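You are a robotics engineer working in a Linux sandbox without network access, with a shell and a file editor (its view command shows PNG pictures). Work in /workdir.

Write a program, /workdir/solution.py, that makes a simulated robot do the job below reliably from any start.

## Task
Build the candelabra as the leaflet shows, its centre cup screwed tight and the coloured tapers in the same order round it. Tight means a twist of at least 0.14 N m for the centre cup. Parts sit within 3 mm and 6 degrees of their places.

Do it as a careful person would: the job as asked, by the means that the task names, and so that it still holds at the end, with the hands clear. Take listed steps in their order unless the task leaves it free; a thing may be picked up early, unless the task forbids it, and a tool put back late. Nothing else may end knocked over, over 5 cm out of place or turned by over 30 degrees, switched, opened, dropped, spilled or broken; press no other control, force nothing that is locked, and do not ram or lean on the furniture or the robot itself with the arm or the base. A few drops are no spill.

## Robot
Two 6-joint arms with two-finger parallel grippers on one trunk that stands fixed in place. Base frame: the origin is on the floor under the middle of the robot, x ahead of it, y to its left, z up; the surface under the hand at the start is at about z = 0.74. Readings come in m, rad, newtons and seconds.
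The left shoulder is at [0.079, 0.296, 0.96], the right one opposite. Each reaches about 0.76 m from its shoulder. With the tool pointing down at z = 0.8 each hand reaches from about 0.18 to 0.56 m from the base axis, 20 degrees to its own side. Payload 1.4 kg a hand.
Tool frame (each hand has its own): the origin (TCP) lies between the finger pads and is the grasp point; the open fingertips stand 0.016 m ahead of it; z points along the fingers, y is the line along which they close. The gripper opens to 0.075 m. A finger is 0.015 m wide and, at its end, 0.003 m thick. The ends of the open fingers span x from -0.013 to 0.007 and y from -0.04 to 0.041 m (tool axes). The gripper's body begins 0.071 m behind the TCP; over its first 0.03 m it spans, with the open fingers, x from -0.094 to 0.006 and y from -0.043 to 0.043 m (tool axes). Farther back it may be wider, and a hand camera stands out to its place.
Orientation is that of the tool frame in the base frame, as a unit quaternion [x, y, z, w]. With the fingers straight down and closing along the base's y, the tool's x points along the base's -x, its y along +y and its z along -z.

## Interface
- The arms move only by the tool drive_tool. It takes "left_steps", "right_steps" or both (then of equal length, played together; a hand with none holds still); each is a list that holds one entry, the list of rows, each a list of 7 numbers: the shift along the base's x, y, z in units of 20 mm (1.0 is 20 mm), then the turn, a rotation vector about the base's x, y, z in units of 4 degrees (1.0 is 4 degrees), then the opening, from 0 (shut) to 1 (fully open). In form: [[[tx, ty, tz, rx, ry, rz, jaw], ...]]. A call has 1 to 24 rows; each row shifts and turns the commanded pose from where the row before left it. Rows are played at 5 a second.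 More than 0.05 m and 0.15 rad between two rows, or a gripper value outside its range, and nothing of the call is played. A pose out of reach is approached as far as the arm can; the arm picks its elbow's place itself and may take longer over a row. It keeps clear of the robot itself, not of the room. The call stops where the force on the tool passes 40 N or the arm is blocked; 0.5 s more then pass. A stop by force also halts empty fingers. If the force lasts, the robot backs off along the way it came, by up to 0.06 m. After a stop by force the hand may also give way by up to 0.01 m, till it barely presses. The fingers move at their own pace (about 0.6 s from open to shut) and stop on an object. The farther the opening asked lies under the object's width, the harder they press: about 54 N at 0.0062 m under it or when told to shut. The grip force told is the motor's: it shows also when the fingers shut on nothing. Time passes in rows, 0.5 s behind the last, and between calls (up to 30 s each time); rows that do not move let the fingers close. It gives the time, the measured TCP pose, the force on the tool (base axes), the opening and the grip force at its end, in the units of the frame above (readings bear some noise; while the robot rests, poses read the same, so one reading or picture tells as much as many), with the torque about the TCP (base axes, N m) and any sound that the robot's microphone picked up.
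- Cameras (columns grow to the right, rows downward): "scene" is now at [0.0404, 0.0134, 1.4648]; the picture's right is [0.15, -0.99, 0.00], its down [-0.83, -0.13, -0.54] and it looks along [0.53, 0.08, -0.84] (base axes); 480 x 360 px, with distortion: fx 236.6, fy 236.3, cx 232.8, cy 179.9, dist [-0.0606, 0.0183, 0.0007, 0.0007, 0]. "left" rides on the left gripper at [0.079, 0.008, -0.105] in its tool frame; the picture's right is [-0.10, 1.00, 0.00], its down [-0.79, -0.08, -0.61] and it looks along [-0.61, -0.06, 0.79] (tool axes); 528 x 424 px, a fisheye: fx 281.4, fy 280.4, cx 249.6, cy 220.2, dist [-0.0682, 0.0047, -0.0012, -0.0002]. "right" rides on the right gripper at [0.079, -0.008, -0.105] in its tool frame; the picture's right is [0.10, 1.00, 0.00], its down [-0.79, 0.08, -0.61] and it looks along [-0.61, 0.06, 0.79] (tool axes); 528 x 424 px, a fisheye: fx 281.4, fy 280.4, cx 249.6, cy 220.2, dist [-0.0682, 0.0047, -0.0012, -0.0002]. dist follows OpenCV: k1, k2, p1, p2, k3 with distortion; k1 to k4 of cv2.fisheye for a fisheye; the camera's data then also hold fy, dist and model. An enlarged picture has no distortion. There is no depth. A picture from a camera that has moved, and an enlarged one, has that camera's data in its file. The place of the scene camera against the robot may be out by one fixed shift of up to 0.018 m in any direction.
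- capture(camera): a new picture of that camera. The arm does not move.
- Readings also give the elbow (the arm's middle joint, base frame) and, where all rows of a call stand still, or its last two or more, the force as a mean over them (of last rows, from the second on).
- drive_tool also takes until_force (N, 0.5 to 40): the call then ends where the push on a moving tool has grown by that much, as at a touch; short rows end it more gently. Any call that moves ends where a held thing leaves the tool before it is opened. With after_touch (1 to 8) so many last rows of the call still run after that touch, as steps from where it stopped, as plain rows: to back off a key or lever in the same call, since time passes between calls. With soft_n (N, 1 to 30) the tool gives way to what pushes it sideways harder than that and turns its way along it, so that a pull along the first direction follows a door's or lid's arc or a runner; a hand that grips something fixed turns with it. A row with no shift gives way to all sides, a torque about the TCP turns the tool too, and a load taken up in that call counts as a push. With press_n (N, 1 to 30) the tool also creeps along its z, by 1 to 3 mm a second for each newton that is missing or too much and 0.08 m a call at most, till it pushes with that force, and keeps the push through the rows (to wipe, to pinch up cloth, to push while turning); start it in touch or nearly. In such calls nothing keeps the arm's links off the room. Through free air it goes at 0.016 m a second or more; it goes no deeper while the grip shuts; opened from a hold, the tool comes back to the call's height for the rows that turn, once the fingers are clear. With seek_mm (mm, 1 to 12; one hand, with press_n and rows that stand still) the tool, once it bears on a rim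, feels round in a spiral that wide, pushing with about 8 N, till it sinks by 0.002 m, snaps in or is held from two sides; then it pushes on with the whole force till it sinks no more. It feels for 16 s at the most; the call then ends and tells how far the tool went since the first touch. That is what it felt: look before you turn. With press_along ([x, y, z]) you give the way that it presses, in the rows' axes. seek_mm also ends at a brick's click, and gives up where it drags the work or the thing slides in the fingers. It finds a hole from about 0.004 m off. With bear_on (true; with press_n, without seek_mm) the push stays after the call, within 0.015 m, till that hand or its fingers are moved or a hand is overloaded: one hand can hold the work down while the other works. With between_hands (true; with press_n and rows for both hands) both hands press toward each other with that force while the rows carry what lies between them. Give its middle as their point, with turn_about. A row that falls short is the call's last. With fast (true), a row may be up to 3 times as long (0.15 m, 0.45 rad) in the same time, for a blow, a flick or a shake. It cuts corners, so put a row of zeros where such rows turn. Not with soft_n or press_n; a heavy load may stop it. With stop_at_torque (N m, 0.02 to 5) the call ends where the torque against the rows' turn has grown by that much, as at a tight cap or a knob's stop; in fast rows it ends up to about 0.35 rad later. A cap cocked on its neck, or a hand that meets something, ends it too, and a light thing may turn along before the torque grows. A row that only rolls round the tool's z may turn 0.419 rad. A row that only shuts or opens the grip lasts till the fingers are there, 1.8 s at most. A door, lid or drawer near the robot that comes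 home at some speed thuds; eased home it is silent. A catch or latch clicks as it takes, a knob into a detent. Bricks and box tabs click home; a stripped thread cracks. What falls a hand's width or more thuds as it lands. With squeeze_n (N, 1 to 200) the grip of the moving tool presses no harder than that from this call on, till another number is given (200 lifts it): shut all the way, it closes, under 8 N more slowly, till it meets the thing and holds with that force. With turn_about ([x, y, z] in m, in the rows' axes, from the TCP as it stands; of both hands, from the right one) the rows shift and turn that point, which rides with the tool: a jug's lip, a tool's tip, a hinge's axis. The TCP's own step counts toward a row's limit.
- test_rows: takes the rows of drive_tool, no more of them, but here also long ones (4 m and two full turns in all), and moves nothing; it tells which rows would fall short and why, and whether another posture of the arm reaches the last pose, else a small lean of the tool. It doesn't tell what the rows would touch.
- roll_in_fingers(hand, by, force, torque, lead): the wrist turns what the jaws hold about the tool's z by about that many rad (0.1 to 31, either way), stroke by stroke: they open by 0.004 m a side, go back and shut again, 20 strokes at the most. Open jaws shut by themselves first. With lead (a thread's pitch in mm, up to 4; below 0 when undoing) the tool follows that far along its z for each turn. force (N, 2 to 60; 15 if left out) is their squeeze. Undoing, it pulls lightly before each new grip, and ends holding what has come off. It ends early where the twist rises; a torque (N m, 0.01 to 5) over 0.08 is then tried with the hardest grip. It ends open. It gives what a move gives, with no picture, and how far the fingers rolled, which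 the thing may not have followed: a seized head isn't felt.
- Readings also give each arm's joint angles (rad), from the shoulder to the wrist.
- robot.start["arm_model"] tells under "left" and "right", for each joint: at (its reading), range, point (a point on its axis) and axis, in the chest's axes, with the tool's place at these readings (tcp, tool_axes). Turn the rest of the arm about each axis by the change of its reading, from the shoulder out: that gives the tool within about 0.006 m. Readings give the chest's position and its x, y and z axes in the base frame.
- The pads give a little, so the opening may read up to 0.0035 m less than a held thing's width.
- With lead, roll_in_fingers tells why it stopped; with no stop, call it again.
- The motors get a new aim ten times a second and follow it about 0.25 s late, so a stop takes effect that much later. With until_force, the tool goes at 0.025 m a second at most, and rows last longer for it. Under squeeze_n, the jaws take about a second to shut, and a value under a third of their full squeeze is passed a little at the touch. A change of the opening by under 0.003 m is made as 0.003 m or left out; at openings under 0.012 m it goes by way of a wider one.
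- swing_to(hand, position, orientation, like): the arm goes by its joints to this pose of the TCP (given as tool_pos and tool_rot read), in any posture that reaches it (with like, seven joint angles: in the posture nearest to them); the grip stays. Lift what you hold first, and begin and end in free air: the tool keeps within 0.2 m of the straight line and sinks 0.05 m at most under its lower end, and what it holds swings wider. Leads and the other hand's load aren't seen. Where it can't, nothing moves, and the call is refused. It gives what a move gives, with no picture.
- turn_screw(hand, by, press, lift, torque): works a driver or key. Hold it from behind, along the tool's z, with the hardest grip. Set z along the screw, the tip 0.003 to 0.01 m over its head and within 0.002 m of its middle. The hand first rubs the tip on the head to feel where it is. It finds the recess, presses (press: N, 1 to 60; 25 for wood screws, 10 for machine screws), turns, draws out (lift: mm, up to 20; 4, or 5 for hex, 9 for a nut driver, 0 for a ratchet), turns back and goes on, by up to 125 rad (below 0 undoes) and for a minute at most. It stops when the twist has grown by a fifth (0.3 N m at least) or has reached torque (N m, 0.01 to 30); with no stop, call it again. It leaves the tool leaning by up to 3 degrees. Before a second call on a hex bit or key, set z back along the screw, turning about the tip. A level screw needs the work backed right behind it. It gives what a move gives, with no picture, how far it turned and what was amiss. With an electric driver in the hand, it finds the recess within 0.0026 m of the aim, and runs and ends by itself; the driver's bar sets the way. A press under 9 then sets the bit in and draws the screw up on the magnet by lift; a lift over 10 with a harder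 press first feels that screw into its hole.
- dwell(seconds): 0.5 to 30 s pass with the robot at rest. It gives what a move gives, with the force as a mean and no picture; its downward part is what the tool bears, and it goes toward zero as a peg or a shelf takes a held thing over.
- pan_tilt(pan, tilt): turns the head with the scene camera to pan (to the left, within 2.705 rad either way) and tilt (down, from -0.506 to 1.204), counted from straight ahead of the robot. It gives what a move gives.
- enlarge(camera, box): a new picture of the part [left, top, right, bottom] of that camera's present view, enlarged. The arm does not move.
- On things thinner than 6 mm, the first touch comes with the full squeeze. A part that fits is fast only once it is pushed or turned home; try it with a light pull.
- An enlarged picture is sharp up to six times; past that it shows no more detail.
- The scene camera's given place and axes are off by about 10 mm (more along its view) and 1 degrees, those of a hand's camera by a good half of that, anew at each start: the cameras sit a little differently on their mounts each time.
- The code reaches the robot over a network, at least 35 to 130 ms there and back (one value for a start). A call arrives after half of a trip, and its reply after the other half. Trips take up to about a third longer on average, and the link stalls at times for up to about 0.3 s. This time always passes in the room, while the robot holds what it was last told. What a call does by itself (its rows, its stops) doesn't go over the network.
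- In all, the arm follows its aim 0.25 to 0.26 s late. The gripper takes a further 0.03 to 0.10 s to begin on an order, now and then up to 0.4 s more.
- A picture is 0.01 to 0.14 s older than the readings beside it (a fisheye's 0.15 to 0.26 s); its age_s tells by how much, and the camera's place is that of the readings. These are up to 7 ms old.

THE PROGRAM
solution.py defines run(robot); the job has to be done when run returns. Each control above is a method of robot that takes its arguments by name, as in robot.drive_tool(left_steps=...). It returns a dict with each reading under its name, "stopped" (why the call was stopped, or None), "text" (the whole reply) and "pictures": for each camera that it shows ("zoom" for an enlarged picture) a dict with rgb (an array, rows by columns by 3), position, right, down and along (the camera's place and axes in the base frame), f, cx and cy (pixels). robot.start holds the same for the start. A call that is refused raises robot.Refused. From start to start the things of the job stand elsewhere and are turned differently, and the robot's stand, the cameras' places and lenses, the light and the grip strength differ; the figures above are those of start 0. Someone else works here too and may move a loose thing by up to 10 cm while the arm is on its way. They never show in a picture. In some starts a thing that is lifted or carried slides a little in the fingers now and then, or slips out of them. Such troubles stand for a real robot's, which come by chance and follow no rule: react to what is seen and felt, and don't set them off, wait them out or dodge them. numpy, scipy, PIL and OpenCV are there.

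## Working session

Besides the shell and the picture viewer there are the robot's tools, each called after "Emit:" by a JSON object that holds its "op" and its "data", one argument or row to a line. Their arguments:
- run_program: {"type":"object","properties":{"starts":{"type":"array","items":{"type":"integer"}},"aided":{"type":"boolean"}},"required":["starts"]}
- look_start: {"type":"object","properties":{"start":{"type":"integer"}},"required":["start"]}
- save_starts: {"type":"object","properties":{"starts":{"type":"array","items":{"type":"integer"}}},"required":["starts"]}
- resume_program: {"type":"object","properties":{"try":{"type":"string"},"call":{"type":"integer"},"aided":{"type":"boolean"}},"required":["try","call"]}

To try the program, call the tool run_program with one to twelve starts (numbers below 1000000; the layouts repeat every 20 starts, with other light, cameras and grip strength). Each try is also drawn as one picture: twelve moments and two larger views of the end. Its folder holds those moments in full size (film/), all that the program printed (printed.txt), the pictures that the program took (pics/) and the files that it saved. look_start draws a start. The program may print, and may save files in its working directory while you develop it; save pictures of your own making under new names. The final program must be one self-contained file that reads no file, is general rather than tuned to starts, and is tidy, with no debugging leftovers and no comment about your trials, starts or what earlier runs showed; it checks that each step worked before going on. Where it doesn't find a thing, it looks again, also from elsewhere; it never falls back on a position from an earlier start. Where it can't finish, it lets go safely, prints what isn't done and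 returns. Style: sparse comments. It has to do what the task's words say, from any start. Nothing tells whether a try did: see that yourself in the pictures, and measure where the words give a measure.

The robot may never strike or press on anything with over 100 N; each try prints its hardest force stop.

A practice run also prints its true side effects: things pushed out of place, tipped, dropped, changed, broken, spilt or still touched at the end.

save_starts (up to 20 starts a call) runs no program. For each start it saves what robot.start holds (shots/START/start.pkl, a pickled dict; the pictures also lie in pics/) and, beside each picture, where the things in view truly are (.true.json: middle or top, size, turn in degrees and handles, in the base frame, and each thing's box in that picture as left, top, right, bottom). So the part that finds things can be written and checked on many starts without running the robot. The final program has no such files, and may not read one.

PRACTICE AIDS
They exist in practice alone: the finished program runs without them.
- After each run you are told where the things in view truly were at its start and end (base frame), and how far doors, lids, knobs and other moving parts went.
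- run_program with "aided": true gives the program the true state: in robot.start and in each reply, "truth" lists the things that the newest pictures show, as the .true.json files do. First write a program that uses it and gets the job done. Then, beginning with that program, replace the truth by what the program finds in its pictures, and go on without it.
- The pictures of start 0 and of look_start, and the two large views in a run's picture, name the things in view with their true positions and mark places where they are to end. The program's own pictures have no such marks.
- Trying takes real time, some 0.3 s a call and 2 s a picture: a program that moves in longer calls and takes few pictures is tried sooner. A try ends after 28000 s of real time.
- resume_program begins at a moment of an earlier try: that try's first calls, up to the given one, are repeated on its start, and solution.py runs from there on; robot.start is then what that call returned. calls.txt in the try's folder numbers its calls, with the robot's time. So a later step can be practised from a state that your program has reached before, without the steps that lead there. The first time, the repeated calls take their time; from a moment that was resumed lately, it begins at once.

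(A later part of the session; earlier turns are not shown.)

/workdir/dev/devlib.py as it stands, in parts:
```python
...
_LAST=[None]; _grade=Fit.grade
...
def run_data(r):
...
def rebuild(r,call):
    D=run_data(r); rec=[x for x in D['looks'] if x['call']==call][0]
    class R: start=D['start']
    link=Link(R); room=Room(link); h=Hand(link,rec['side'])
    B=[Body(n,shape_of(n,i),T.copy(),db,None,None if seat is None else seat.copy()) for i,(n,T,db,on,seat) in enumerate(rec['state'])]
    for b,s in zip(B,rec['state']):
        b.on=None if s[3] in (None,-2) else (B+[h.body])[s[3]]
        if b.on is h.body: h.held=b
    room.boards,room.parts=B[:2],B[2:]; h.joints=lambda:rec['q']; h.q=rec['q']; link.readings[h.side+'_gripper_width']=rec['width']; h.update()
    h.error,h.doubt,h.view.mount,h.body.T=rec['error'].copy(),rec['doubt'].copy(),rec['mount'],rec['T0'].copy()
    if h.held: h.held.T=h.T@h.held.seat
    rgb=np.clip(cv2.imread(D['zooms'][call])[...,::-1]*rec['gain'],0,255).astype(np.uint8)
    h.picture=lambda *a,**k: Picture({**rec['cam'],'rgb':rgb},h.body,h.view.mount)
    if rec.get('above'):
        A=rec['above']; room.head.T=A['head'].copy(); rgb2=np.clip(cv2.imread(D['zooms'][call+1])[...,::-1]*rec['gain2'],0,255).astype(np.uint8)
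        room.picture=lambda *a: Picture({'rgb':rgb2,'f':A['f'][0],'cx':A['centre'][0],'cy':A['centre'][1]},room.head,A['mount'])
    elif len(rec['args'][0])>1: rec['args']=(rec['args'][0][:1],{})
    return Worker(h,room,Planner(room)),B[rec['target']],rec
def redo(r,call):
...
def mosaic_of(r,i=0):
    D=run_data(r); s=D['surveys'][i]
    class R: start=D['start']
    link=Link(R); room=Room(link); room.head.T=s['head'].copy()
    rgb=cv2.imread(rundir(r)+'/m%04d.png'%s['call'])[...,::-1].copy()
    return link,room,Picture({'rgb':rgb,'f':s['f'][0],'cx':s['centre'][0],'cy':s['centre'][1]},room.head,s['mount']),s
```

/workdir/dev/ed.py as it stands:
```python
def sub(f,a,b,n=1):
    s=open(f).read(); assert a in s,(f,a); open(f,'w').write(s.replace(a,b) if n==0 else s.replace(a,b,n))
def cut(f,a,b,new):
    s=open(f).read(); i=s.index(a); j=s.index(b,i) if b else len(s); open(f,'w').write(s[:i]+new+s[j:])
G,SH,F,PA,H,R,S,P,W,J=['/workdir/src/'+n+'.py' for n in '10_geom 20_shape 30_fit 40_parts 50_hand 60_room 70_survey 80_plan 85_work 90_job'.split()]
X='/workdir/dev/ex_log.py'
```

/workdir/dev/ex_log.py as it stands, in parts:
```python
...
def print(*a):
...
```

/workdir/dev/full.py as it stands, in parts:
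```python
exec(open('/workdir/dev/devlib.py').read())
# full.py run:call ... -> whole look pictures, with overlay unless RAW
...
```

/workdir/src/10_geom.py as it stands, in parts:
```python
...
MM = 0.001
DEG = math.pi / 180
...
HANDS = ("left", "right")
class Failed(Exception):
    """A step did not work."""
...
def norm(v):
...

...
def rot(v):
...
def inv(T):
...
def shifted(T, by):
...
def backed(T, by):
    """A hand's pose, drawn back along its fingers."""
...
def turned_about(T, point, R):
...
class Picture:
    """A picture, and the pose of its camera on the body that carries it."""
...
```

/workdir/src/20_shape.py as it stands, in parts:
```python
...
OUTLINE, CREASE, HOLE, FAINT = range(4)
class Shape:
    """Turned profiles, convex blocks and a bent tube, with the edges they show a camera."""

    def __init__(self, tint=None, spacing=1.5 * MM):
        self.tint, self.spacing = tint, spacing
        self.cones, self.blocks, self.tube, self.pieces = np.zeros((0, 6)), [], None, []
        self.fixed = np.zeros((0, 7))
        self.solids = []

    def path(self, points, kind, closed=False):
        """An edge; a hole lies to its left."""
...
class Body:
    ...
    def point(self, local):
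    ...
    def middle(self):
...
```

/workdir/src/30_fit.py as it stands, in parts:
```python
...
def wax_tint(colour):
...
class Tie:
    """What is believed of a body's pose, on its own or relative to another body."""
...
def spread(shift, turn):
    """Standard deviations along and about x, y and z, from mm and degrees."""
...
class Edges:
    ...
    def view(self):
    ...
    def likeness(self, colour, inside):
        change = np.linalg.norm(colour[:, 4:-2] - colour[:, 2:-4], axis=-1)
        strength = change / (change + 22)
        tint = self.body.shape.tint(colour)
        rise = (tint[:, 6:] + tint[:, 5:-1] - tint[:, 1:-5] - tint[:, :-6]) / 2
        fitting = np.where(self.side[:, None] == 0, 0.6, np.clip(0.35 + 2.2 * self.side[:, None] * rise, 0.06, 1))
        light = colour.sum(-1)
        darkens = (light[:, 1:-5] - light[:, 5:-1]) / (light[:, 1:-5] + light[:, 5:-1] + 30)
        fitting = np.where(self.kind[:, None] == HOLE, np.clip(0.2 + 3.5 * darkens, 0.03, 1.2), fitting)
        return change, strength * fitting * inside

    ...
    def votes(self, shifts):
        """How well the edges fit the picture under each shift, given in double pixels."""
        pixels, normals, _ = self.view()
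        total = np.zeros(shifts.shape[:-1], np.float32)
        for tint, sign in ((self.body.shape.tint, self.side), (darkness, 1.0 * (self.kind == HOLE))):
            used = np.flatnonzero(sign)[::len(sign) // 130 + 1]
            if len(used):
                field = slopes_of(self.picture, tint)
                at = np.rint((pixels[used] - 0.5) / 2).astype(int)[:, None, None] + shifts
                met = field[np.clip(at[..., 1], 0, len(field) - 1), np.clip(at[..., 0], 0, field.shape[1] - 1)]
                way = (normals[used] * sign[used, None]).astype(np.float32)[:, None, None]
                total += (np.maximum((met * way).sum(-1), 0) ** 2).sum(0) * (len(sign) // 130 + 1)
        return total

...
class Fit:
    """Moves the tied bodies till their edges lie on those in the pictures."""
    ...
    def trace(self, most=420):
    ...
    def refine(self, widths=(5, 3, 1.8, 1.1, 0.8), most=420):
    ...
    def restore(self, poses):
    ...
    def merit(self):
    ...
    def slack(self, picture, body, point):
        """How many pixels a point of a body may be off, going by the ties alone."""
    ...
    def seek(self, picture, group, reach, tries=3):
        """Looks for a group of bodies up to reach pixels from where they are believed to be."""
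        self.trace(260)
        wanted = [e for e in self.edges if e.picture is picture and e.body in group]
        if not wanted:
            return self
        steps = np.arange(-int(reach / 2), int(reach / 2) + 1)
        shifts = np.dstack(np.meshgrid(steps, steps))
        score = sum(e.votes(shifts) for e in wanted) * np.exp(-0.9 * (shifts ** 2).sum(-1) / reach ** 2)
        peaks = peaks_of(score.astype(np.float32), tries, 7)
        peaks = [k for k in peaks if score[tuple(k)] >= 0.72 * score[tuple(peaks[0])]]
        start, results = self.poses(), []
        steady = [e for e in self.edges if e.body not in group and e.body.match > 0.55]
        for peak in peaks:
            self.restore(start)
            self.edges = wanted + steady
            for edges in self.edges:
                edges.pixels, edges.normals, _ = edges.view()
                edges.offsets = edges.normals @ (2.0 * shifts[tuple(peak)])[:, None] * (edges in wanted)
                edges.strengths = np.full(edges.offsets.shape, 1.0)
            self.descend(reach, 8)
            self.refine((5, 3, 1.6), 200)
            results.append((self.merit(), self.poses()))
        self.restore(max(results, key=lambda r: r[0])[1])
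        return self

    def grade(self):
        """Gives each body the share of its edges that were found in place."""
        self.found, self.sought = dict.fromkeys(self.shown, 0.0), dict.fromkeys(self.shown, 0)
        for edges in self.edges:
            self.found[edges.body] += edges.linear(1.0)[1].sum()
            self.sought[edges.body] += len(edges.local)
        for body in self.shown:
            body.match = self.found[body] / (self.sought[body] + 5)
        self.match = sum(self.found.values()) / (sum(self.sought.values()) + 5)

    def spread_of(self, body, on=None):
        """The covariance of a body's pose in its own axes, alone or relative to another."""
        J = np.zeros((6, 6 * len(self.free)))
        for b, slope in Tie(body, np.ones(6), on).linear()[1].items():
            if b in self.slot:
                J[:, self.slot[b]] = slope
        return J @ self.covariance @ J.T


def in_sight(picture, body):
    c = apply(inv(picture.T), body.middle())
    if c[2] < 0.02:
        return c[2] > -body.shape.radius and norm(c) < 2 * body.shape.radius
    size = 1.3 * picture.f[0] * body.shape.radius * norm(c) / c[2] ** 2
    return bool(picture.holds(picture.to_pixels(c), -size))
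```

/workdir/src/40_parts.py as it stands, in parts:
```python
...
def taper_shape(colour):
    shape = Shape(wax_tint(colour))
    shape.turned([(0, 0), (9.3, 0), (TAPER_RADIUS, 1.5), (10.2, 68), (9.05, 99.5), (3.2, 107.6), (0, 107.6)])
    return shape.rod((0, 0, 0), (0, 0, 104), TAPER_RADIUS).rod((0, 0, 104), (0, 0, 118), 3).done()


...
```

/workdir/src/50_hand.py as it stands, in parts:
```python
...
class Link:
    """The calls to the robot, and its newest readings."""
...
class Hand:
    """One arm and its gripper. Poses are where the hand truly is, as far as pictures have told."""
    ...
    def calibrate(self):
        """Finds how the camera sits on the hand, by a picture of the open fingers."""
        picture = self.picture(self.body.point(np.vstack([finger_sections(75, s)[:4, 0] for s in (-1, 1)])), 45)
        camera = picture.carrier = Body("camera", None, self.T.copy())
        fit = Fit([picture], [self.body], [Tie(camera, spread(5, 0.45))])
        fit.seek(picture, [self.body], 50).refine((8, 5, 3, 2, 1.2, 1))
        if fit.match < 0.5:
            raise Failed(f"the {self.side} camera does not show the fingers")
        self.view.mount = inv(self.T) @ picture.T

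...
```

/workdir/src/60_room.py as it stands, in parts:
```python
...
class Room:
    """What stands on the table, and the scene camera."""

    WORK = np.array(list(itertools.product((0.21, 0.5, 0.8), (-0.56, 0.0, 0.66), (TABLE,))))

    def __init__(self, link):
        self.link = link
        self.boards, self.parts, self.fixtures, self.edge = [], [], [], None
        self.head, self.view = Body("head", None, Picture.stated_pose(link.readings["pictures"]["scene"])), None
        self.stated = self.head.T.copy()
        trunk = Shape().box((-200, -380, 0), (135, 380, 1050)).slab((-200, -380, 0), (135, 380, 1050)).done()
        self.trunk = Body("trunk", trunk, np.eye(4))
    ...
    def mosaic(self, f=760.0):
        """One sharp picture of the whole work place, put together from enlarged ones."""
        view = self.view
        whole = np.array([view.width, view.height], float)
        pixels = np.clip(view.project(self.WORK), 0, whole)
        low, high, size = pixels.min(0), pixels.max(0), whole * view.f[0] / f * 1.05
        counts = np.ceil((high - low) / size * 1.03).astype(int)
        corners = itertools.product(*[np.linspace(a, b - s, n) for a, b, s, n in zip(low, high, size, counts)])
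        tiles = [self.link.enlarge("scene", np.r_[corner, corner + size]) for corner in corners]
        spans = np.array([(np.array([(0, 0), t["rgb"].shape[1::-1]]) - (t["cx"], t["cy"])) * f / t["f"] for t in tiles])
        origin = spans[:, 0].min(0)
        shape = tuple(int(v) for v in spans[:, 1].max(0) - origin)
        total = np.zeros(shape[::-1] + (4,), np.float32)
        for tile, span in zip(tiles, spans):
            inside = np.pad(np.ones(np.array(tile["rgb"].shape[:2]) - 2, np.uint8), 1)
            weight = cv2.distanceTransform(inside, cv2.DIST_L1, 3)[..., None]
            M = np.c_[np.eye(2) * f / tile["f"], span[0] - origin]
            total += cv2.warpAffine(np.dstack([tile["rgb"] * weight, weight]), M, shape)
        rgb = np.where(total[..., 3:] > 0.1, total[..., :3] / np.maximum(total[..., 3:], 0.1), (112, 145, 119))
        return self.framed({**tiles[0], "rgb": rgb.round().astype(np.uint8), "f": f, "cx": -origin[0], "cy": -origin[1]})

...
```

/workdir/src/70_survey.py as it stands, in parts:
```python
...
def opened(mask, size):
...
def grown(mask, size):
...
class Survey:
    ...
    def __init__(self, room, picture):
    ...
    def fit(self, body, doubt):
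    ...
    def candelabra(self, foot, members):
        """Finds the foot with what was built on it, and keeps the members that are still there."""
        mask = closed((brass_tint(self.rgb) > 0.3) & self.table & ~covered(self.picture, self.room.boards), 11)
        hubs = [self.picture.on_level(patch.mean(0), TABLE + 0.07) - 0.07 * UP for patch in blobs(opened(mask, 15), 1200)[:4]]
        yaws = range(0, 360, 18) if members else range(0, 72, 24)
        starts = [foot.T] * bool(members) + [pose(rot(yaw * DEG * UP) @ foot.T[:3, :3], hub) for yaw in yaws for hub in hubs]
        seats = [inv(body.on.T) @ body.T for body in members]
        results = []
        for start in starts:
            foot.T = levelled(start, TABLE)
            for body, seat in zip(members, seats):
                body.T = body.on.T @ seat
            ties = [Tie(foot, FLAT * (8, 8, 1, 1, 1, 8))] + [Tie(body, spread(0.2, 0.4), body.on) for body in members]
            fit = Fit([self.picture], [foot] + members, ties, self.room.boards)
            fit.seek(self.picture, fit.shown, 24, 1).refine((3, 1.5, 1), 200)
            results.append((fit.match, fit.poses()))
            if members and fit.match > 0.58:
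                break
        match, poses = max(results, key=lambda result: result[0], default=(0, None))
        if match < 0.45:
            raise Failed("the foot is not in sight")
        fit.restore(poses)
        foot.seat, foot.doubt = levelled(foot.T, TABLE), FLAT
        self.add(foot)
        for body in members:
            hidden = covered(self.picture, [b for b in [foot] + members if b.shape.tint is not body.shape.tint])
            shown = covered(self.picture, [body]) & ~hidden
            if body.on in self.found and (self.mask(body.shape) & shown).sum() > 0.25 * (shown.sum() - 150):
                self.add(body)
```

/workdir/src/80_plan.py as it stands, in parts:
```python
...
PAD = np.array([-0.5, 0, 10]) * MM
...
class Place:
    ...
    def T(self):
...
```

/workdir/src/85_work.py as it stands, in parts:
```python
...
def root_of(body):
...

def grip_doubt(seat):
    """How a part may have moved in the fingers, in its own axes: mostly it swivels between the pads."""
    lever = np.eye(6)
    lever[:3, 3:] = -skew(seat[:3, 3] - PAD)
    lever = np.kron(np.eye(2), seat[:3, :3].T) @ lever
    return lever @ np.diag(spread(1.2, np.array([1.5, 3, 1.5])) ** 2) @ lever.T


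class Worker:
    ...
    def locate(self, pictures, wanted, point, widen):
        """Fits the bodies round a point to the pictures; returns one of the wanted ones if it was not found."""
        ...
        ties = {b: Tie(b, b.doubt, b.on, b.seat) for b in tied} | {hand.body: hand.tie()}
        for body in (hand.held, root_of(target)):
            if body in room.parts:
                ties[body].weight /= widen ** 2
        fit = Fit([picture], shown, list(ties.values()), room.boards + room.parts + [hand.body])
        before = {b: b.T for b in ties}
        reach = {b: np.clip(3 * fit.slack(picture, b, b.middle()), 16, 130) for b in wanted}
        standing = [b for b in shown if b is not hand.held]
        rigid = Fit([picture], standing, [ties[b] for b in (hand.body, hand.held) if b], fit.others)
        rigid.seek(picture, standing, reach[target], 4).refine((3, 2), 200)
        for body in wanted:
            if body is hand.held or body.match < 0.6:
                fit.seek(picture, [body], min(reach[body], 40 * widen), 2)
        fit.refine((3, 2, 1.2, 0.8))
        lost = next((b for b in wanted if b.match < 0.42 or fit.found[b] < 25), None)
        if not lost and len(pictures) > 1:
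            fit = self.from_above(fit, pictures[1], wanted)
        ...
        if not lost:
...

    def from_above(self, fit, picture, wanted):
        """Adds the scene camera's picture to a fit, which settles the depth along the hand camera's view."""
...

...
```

```bash
cd /workdir && cp -r src tmp/src_016 && cat > tmp/e1.py <<'E'
exec(open('/workdir/dev/ed.py').read())
# --- shapes and edges
sub(SH,'''    def __init__(self, tint=None, spacing=1.5 * MM):
        self.tint, self.spacing = tint, spacing''','''    def __init__(self, tint=None, spacing=1.5 * MM, matt=False):
        self.tint, self.spacing, self.matt = tint, spacing, matt''')
sub(PA,'shape = Shape(wax_tint(colour))','shape = Shape(wax_tint(colour), matt=True)')
sub(F,'''        fitting = np.where(self.side[:, None] == 0, 0.6, np.clip(0.35 + 2.2 * self.side[:, None] * rise, 0.06, 1))''',
'''        even, least = (0.65, 0.45) if self.body.shape.matt else (0.35, 0.06)
        fitting = np.where(self.side[:, None] == 0, 0.6, np.clip(even + 2.2 * self.side[:, None] * rise, least, 1))''')
sub(F,'''        for tint, sign in ((self.body.shape.tint, self.side), (darkness, 1.0 * (self.kind == HOLE))):''',
'''        cues = [(self.body.shape.tint, self.side), (darkness, 1.0 * (self.kind == HOLE))]
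        for tint, sign in cues + [(darkness, 0.7 * self.side), (darkness, -0.7 * self.side)] * self.body.shape.matt:''')
cut(F,'''        peaks = [k for k in peaks if''','''            self.restore(start)
            self.edges = wanted''','''        moves = [2.0 * shifts[tuple(k)] for k in peaks if score[tuple(k)] >= 0.72 * score[tuple(peaks[0])]]
        start, results = self.poses(), []
        steady = [e for e in self.edges if e.body not in group and e.body.match > 0.55]
        for move in moves + [np.zeros(2)] * all(norm(move) > 5 for move in moves):
''')
sub(F,'''edges.normals @ (2.0 * shifts[tuple(peak)])[:, None]''','''edges.normals @ move[:, None]''')
sub(F,'''    def grade(self):''','''    def ransack(self, body, poses, reach, tries=5):
        """Tries a body in many poses, and seeks it from those whose outline promises most."""
        picture, promises, results = self.pictures[0], [], []
        steps = np.arange(-int(reach / 2), int(reach / 2) + 1)
        for body.T in poses:
            self.trace(130)
            votes = [e.votes(np.dstack(np.meshgrid(steps, steps))).max() / (len(e.local) + 20) for e in self.edges]
            promises.append(sum(votes))
        for i in np.argsort(promises)[-tries:]:
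            body.T = poses[i]
            self.seek(picture, [body], reach, 1).refine((2, 1.2), 200)
            results.append((self.merit(), self.match, body.T))
        _, body.match, body.T = max(results, key=lambda result: result[0])

    def grade(self):''')
cut(F,'''
    def spread_of(self''','''

def in_sight''','')
# --- mosaic without padding
cut(R,'''        origin = spans[:, 0].min(0)''','''        total = np.zeros''','''        grid = spans.reshape(*counts, 2, 2)
        origin = np.array([grid[0, :, 0, 0].max(), grid[:, 0, 0, 1].max()]) + 2
        shape = int(grid[-1, :, 1, 0].min() - origin[0]) - 2, int(grid[:, -1, 1, 1].min() - origin[1]) - 2
''')
sub(R,'''        rgb = np.where(total[..., 3:] > 0.1, total[..., :3] / np.maximum(total[..., 3:], 0.1), (112, 145, 119))''','''        rgb = total[..., :3] / np.maximum(total[..., 3:], 0.1)''')
sub(R,'''(0.21, 0.5, 0.8), (-0.56''','''(0.19, 0.5, 0.84), (-0.56''')
sub('/workdir/dev/devlib.py','''%s['call'])[...,::-1].copy()
''','''%s['call'])[...,::-1].copy(); rgb[grown(opened((rgb==(112,145,119)).all(-1),3),3)]=(90,60,120)
''')
# --- held part
sub(W,'''        rigid.seek(picture, standing, reach[target], 4).refine((3, 2), 200)
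        for body in wanted:
            if body is hand.held or body.match < 0.6:
                fit.seek(picture, [body], min(reach[body], 40 * widen), 2)
        fit.refine((3, 2, 1.2, 0.8))
        lost = next((b for b in wanted if b.match < 0.42 or fit.found[b] < 25), None)
''','''        rigid.seek(picture, standing, reach, 4).refine((3, 2), 200)
        if hand.held:
            ties[hand.held].T = self.find_held(picture, fit.others)
        if target is not hand.held and target.match < 0.6:
            fit.seek(picture, [target], min(reach, 40 * widen), 2)
        fit.refine((3, 2, 1.2, 0.8))
        lost = next((b for b in wanted if not self.found(fit, b)), None)
''')
sub(W,'''        for body in (hand.held, root_of(target)):
            if body in room.parts:
                ties[body].weight /= widen ** 2
''','''        if root_of(target) in room.parts:
            ties[root_of(target)].weight /= widen ** 2
''')
sub(W,'''        reach = {b: np.clip(3 * fit.slack(picture, b, b.middle()), 16, 130) for b in wanted}''','''        reach = np.clip(3 * fit.slack(picture, target, target.middle()), 16, 130)''')
sub(W,'''    def from_above(self''','''    def found(self, fit, body):
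        """A part of the candelabra that hardly shows is vouched for by the others."""
        if fit.sought[body] < 70 and root_of(body).name == "foot":
            return sum(fit.found[b] for b in fit.shown if root_of(b) is root_of(body)) > 12
        return body.match > 0.42 and fit.found[body] > 25

    def find_held(self, picture, others):
        """Fits the held part, and returns the seat to expect it in: a new one if it has slid in the fingers."""
        hand, part = self.hand, self.hand.held
        Fit([picture], [part], [Tie(part, part.doubt, hand.body, part.seat)], others).seek(picture, [part], 24, 2).refine((2, 1.2), 200)
        kept, match = part.T, part.match
        if match < 0.67:
            pad, axes = hand.body.point(PAD), hand.T[:3, :3]
            turns = [rot(swivel * DEG * axes[:, 1]) @ rot(spin * DEG * kept[:3, 2])
                     for swivel in (-24, -12, 0, 12, 24) for spin in ((0,) if self.grip.round else (-12, 0, 12))]
            poses = [shifted(turned_about(hand.T @ part.seat, pad, R), slide * MM * axes[:, 2]) for R in turns for slide in (0, 9)]
            Fit([picture], [part], [Tie(part, grip_doubt(part.seat, 5), hand.body, part.seat)], others).ransack(part, poses, 30)
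            if part.match > max(match + 0.07, 0.5):
                return inv(hand.T) @ part.T
        part.T, part.match = kept, match
        return part.seat

    def from_above(self''')
sub(W,'''def grip_doubt(seat):''','''def grip_doubt(seat, slip=1):''')
sub(W,'''np.diag(spread(1.2, np.array([1.5, 3, 1.5])) ** 2)''','''np.diag(spread(1.2 * np.array([slip, 1, slip]), np.array([1.5, 3, 1.5]) * slip) ** 2)''')
sub(H,'''        if fit.match < 0.5:
            raise Failed(f"the {self.side} camera does not show the fingers")
        self.view.mount = inv(self.T) @ picture.T''','''        if fit.match > 0.62:
            self.view.mount = inv(self.T) @ picture.T
        return fit.match > 0.62''')
E
python3 tmp/e1.py; cat > tmp/c7.py <<'E'
exec(open('/workdir/dev/devlib.py').read())
out=[]
for d in sorted(glob.glob('runs/01[46]_*')):
    r=os.path.basename(d); D=run_data(r)
    class R: start=D['start']
    link=Link(R)
    for c in range(1,14):
        n,k,rep=D['calls'][c-1]
        if n=='enlarge' and k['camera'] in HANDS:
            s=k['camera']; data={**rep['pictures']['zoom'],'rgb':np.clip(cv2.imread(D['zooms'][c])[...,::-1]*link.gains[s],0,255).astype(np.uint8)}
            h=Hand(link,s); h.picture=lambda *a: Picture(data,h.body,h.view.mount); h.calibrate(); out.append('%.2f'%_LAST[0].match)
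print(*out)
E
python3 tmp/c7.py;  S=0.75 python3 dev/full.py 016_start20:34 016_start29:266,286,255  016_start22:608,639 016_start33:681,693
```

```text
0.85 0.77 0.81 0.82 0.85 0.79 0.81 0.83 0.85 0.78 0.82 0.83 0.86 0.84 0.86 0.78 0.84 0.79 0.85 0.78 0.80 0.75 0.46 0.82 0.84 0.46 0.46 0.81Traceback (most recent call last):
  File "/workdir/dev/full.py", line 7, in <module>
    D=run_data(r); c=min((x['call'] for x in D['looks'] if x['call']>=int(c))); fit,w=redo(r,c)
                                                                                      ~~~~^^^^^
  File "<string>", line 91, in redo
  File "/workdir/src/85_work.py", line 47, in look
    lost = self.locate(pictures, wanted, point, 1) and self.locate(pictures, wanted, point, 4)
           ~~~~~~~~~~~^^^^^^^^^^^^^^^^^^^^^^^^^^^^
  File "/workdir/src/85_work.py", line 69, in locate
    ties[hand.held].T = self.find_held(picture, fit.others)
                        ~~~~~~~~~~~~~~^^^^^^^^^^^^^^^^^^^^^
  File "/workdir/src/85_work.py", line 101, in find_held
    for swivel in (-24, -12, 0, 12, 24) for spin in ((0,) if self.grip.round else (-12, 0, 12))]
                                                             ^^^^^^^^^^^^^^^
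AttributeError: 'NoneType' object has no attribute 'round'
```

```bash
cd /workdir && sed -i 's/    return Worker(h,room,Planner(room)),B\[rec/    w=Worker(h,room,Planner(room)); w.grip=h.held and KINDS[h.held.name]\n    return w,B[rec/' dev/devlib.py && cat > tmp/e1.py <<'E'
exec(open('/workdir/dev/ed.py').read())
sub(H,'''        fit.seek(picture, [self.body], 50).refine((8, 5, 3, 2, 1.2, 1))
''','''        results = []
        for camera.T in [backed(self.T, by * MM) for by in (-8, 0, 8)]:
            fit.seek(picture, [self.body], 60).refine((4, 3, 2, 1.2, 1))
            results.append((fit.match, picture.T))
        match, T = max(results, key=lambda result: result[0])
''')
sub(H,'''        if fit.match > 0.62:
            self.view.mount = inv(self.T) @ picture.T
        return fit.match > 0.62''','''        if match > 0.62:
            self.view.mount = inv(self.T) @ T
        return match > 0.62''')
E
python3 tmp/e1.py; sed -i "s/h.calibrate(); out.append('%.2f'%_LAST\[0\].match)/m0=h.view.mount; ok=h.calibrate(); out.append('%d%s'%(ok,(between(m0,h.view.mount)[:3]\/MM).round().astype(int)))/" tmp/c7.py; python3 tmp/c7.py;  S=0.75 python3 dev/full.py 016_start20:34 016_start29:266,286,255  016_start22:608,639 016_start33:681,693
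```

```text
1[ 3  5 -3] 1[ 5 -5 -5] 1[-3 -2 -3] 1[-7  4 -8] 1[ 0 -2 -7] 1[-9 -5  6] 1[  4   0 -10] 1[-6  2 -7] 1[ 3  5 -3] 1[ 5 -5 -5] 1[-3 -2 -3] 1[-7  4 -8] 1[ 4  3 -3] 1[-6  7  5] 1[ 0 -2 -7] 1[-9 -5  6] 1[-5 -5 -1] 1[-2  3 -4] 1[11 -2 -8] 1[-6  3  4] 1[ 10   0 -10] 1[-5 -4  3] 1[-8 -2  9] 1[-8 -2  9] 1[-8 -2  9] 1[-8 -2  9] 1[-8 -2  9] 1[-8 -2  9]
34 fo0.73 ar0.72 bo0.79 bo0.00
LOST the arm is not where it was expected
266 fo0.65 ar0.21 ar0.79 ar0.66
LOST the arm is not where it was expected
286 fo0.65 ar0.23 ar0.79 ar0.65
255 fo0.51 ar0.65 ar0.78 ar0.59
608 ce0.79 wh0.55 di0.76 ar0.83
639 ce0.74 wh0.69 di0.72 ar0.50
681 ce0.66 wh0.58 di0.69 ar0.76
693 ce0.80 wh0.64 di0.79 ar0.83
```

View /workdir/tmp/a.png

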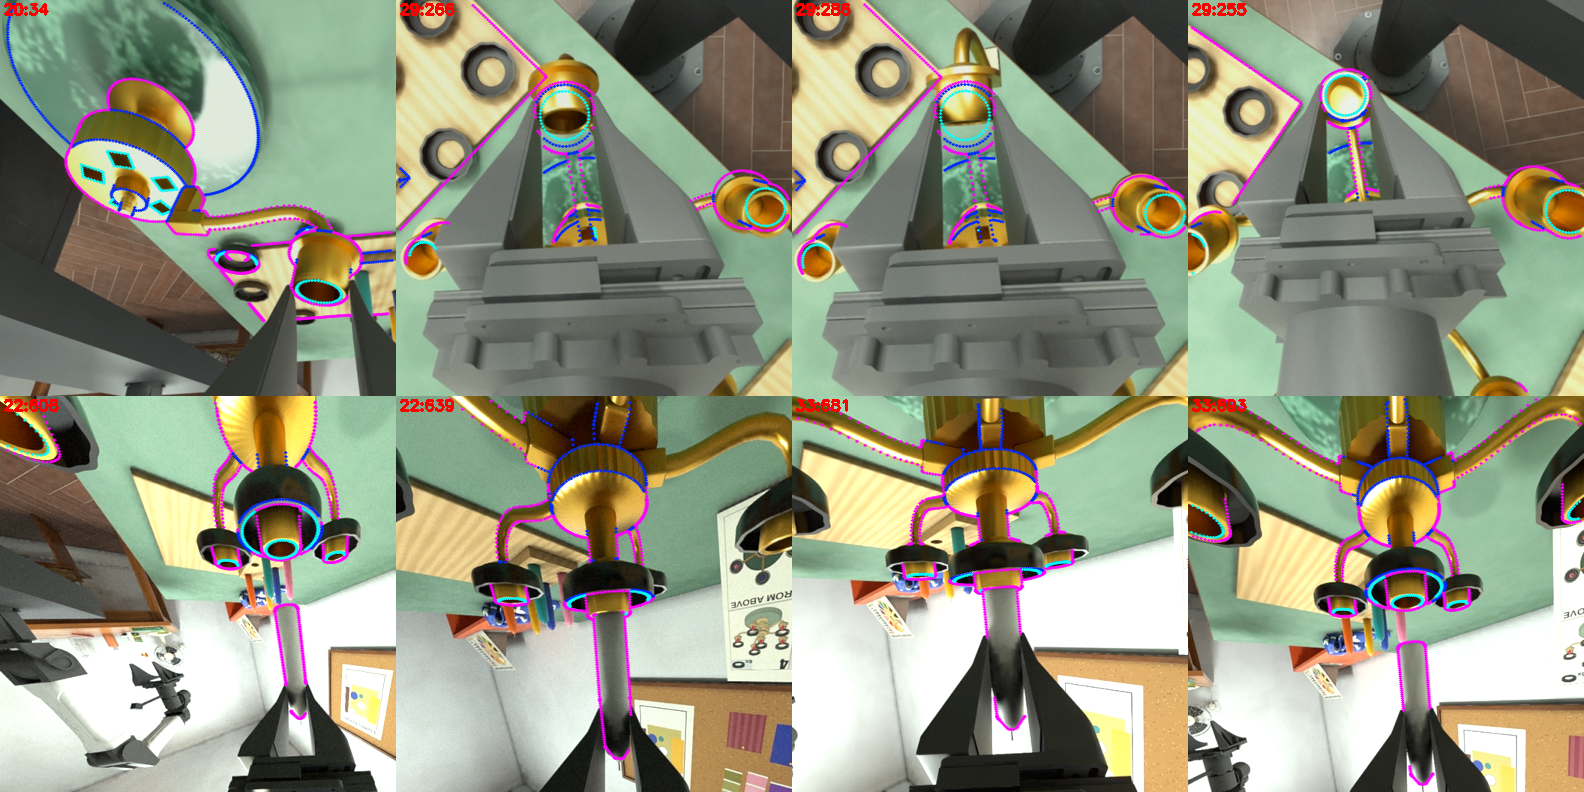

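```bash
cd /workdir && sed -n '/^class Picture/,/^class /p' src/10_geom.py src/20_shape.py | head -70; head -22 src/10_geom.py
```

```text
class Picture:
    """A picture, and the pose of its camera on the body that carries it."""

    def __init__(self, data, carrier, mount):
        self.rgb = np.asarray(data["rgb"])
        self.height, self.width = self.rgb.shape[:2]
        self.f = np.array([data["f"], data.get("fy", data["f"])])
        self.centre = np.array([data["cx"], data["cy"]])
        self.model, self.dist = data.get("model"), data.get("dist")
        self.carrier, self.mount = carrier, mount
        self.layers = {}

    @staticmethod
    def stated_pose(data):
        axes = np.array([data["right"], data["down"], data["along"]], float).T
        return pose(Rotation.from_matrix(axes).as_matrix(), data["position"])

    @property
    def T(self):
        return self.carrier.T @ self.mount

    def to_pixels(self, c):
        x = c[..., :2] / np.maximum(c[..., 2:], 1e-3)
        if self.model == "fisheye":
            r = np.hypot(c[..., :1], c[..., 1:2]) + 1e-12
            angle = np.arctan2(r, c[..., 2:])
            x = c[..., :2] / r * angle * (1 + self.dist[0] * angle ** 2 + self.dist[1] * angle ** 4)
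        elif self.model:
            r2 = (x ** 2).sum(-1, keepdims=True)
            x = x * (1 + self.dist[0] * r2 + self.dist[1] * r2 ** 2)
        return x * self.f + self.centre

    def project(self, points):
        return self.to_pixels(apply(inv(self.T), points))

    def rays(self, pixels):
        bent = (np.asarray(pixels, float) - self.centre) / self.f
        x = bent
        for _ in range(6 if self.model else 0):
            r2 = (x ** 2).sum(-1, keepdims=True)
            x = bent / (1 + self.dist[0] * r2 + self.dist[1] * r2 ** 2)
        return unit(np.concatenate([x, np.ones_like(x[..., :1])], -1)) @ self.T[:3, :3].T

    def on_level(self, pixels, z):
        rays, eye = self.rays(pixels), self.T[:3, 3]
        return eye + rays * (z - eye[2]) / np.minimum(rays[..., 2:], -0.05)

    def holds(self, pixels, margin=0):
        return ((pixels >= margin) & (pixels <= np.array([self.width, self.height]) - 1 - margin)).all(-1)

    def smooth(self):
        if "smooth" not in self.layers:
            self.layers["smooth"] = cv2.GaussianBlur(self.rgb.astype(np.float32), (0, 0), 0.7)
        return self.layers["smooth"]


def sample(image, pixels):
    pixels = np.asarray(pixels, np.float32)
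    grid = pixels.reshape(len(pixels), -1, 2)
    values = cv2.remap(image, grid, None, cv2.INTER_LINEAR, borderMode=cv2.BORDER_REPLICATE)
    return values.reshape(pixels.shape[:-1] + image.shape[2:])
# ---------------------------------------------------------------- shapes

OUTLINE, CREASE, HOLE, FAINT = range(4)


class Shape:
"""Builds the candelabra of the leaflet: arms, centre cup, drip dishes, tapers."""
import functools
import itertools
import math

import cv2
import numpy as np
from scipy.optimize import linear_sum_assignment
from scipy.spatial import ConvexHull
from scipy.spatial.transform import Rotation

cv2.setNumThreads(1)

MM = 0.001
DEG = math.pi / 180
TABLE = 0.74
BOARD = TABLE + 8 * MM
EX, EY, UP = np.eye(3)
HANDS = ("left", "right")


class Failed(Exception):
```

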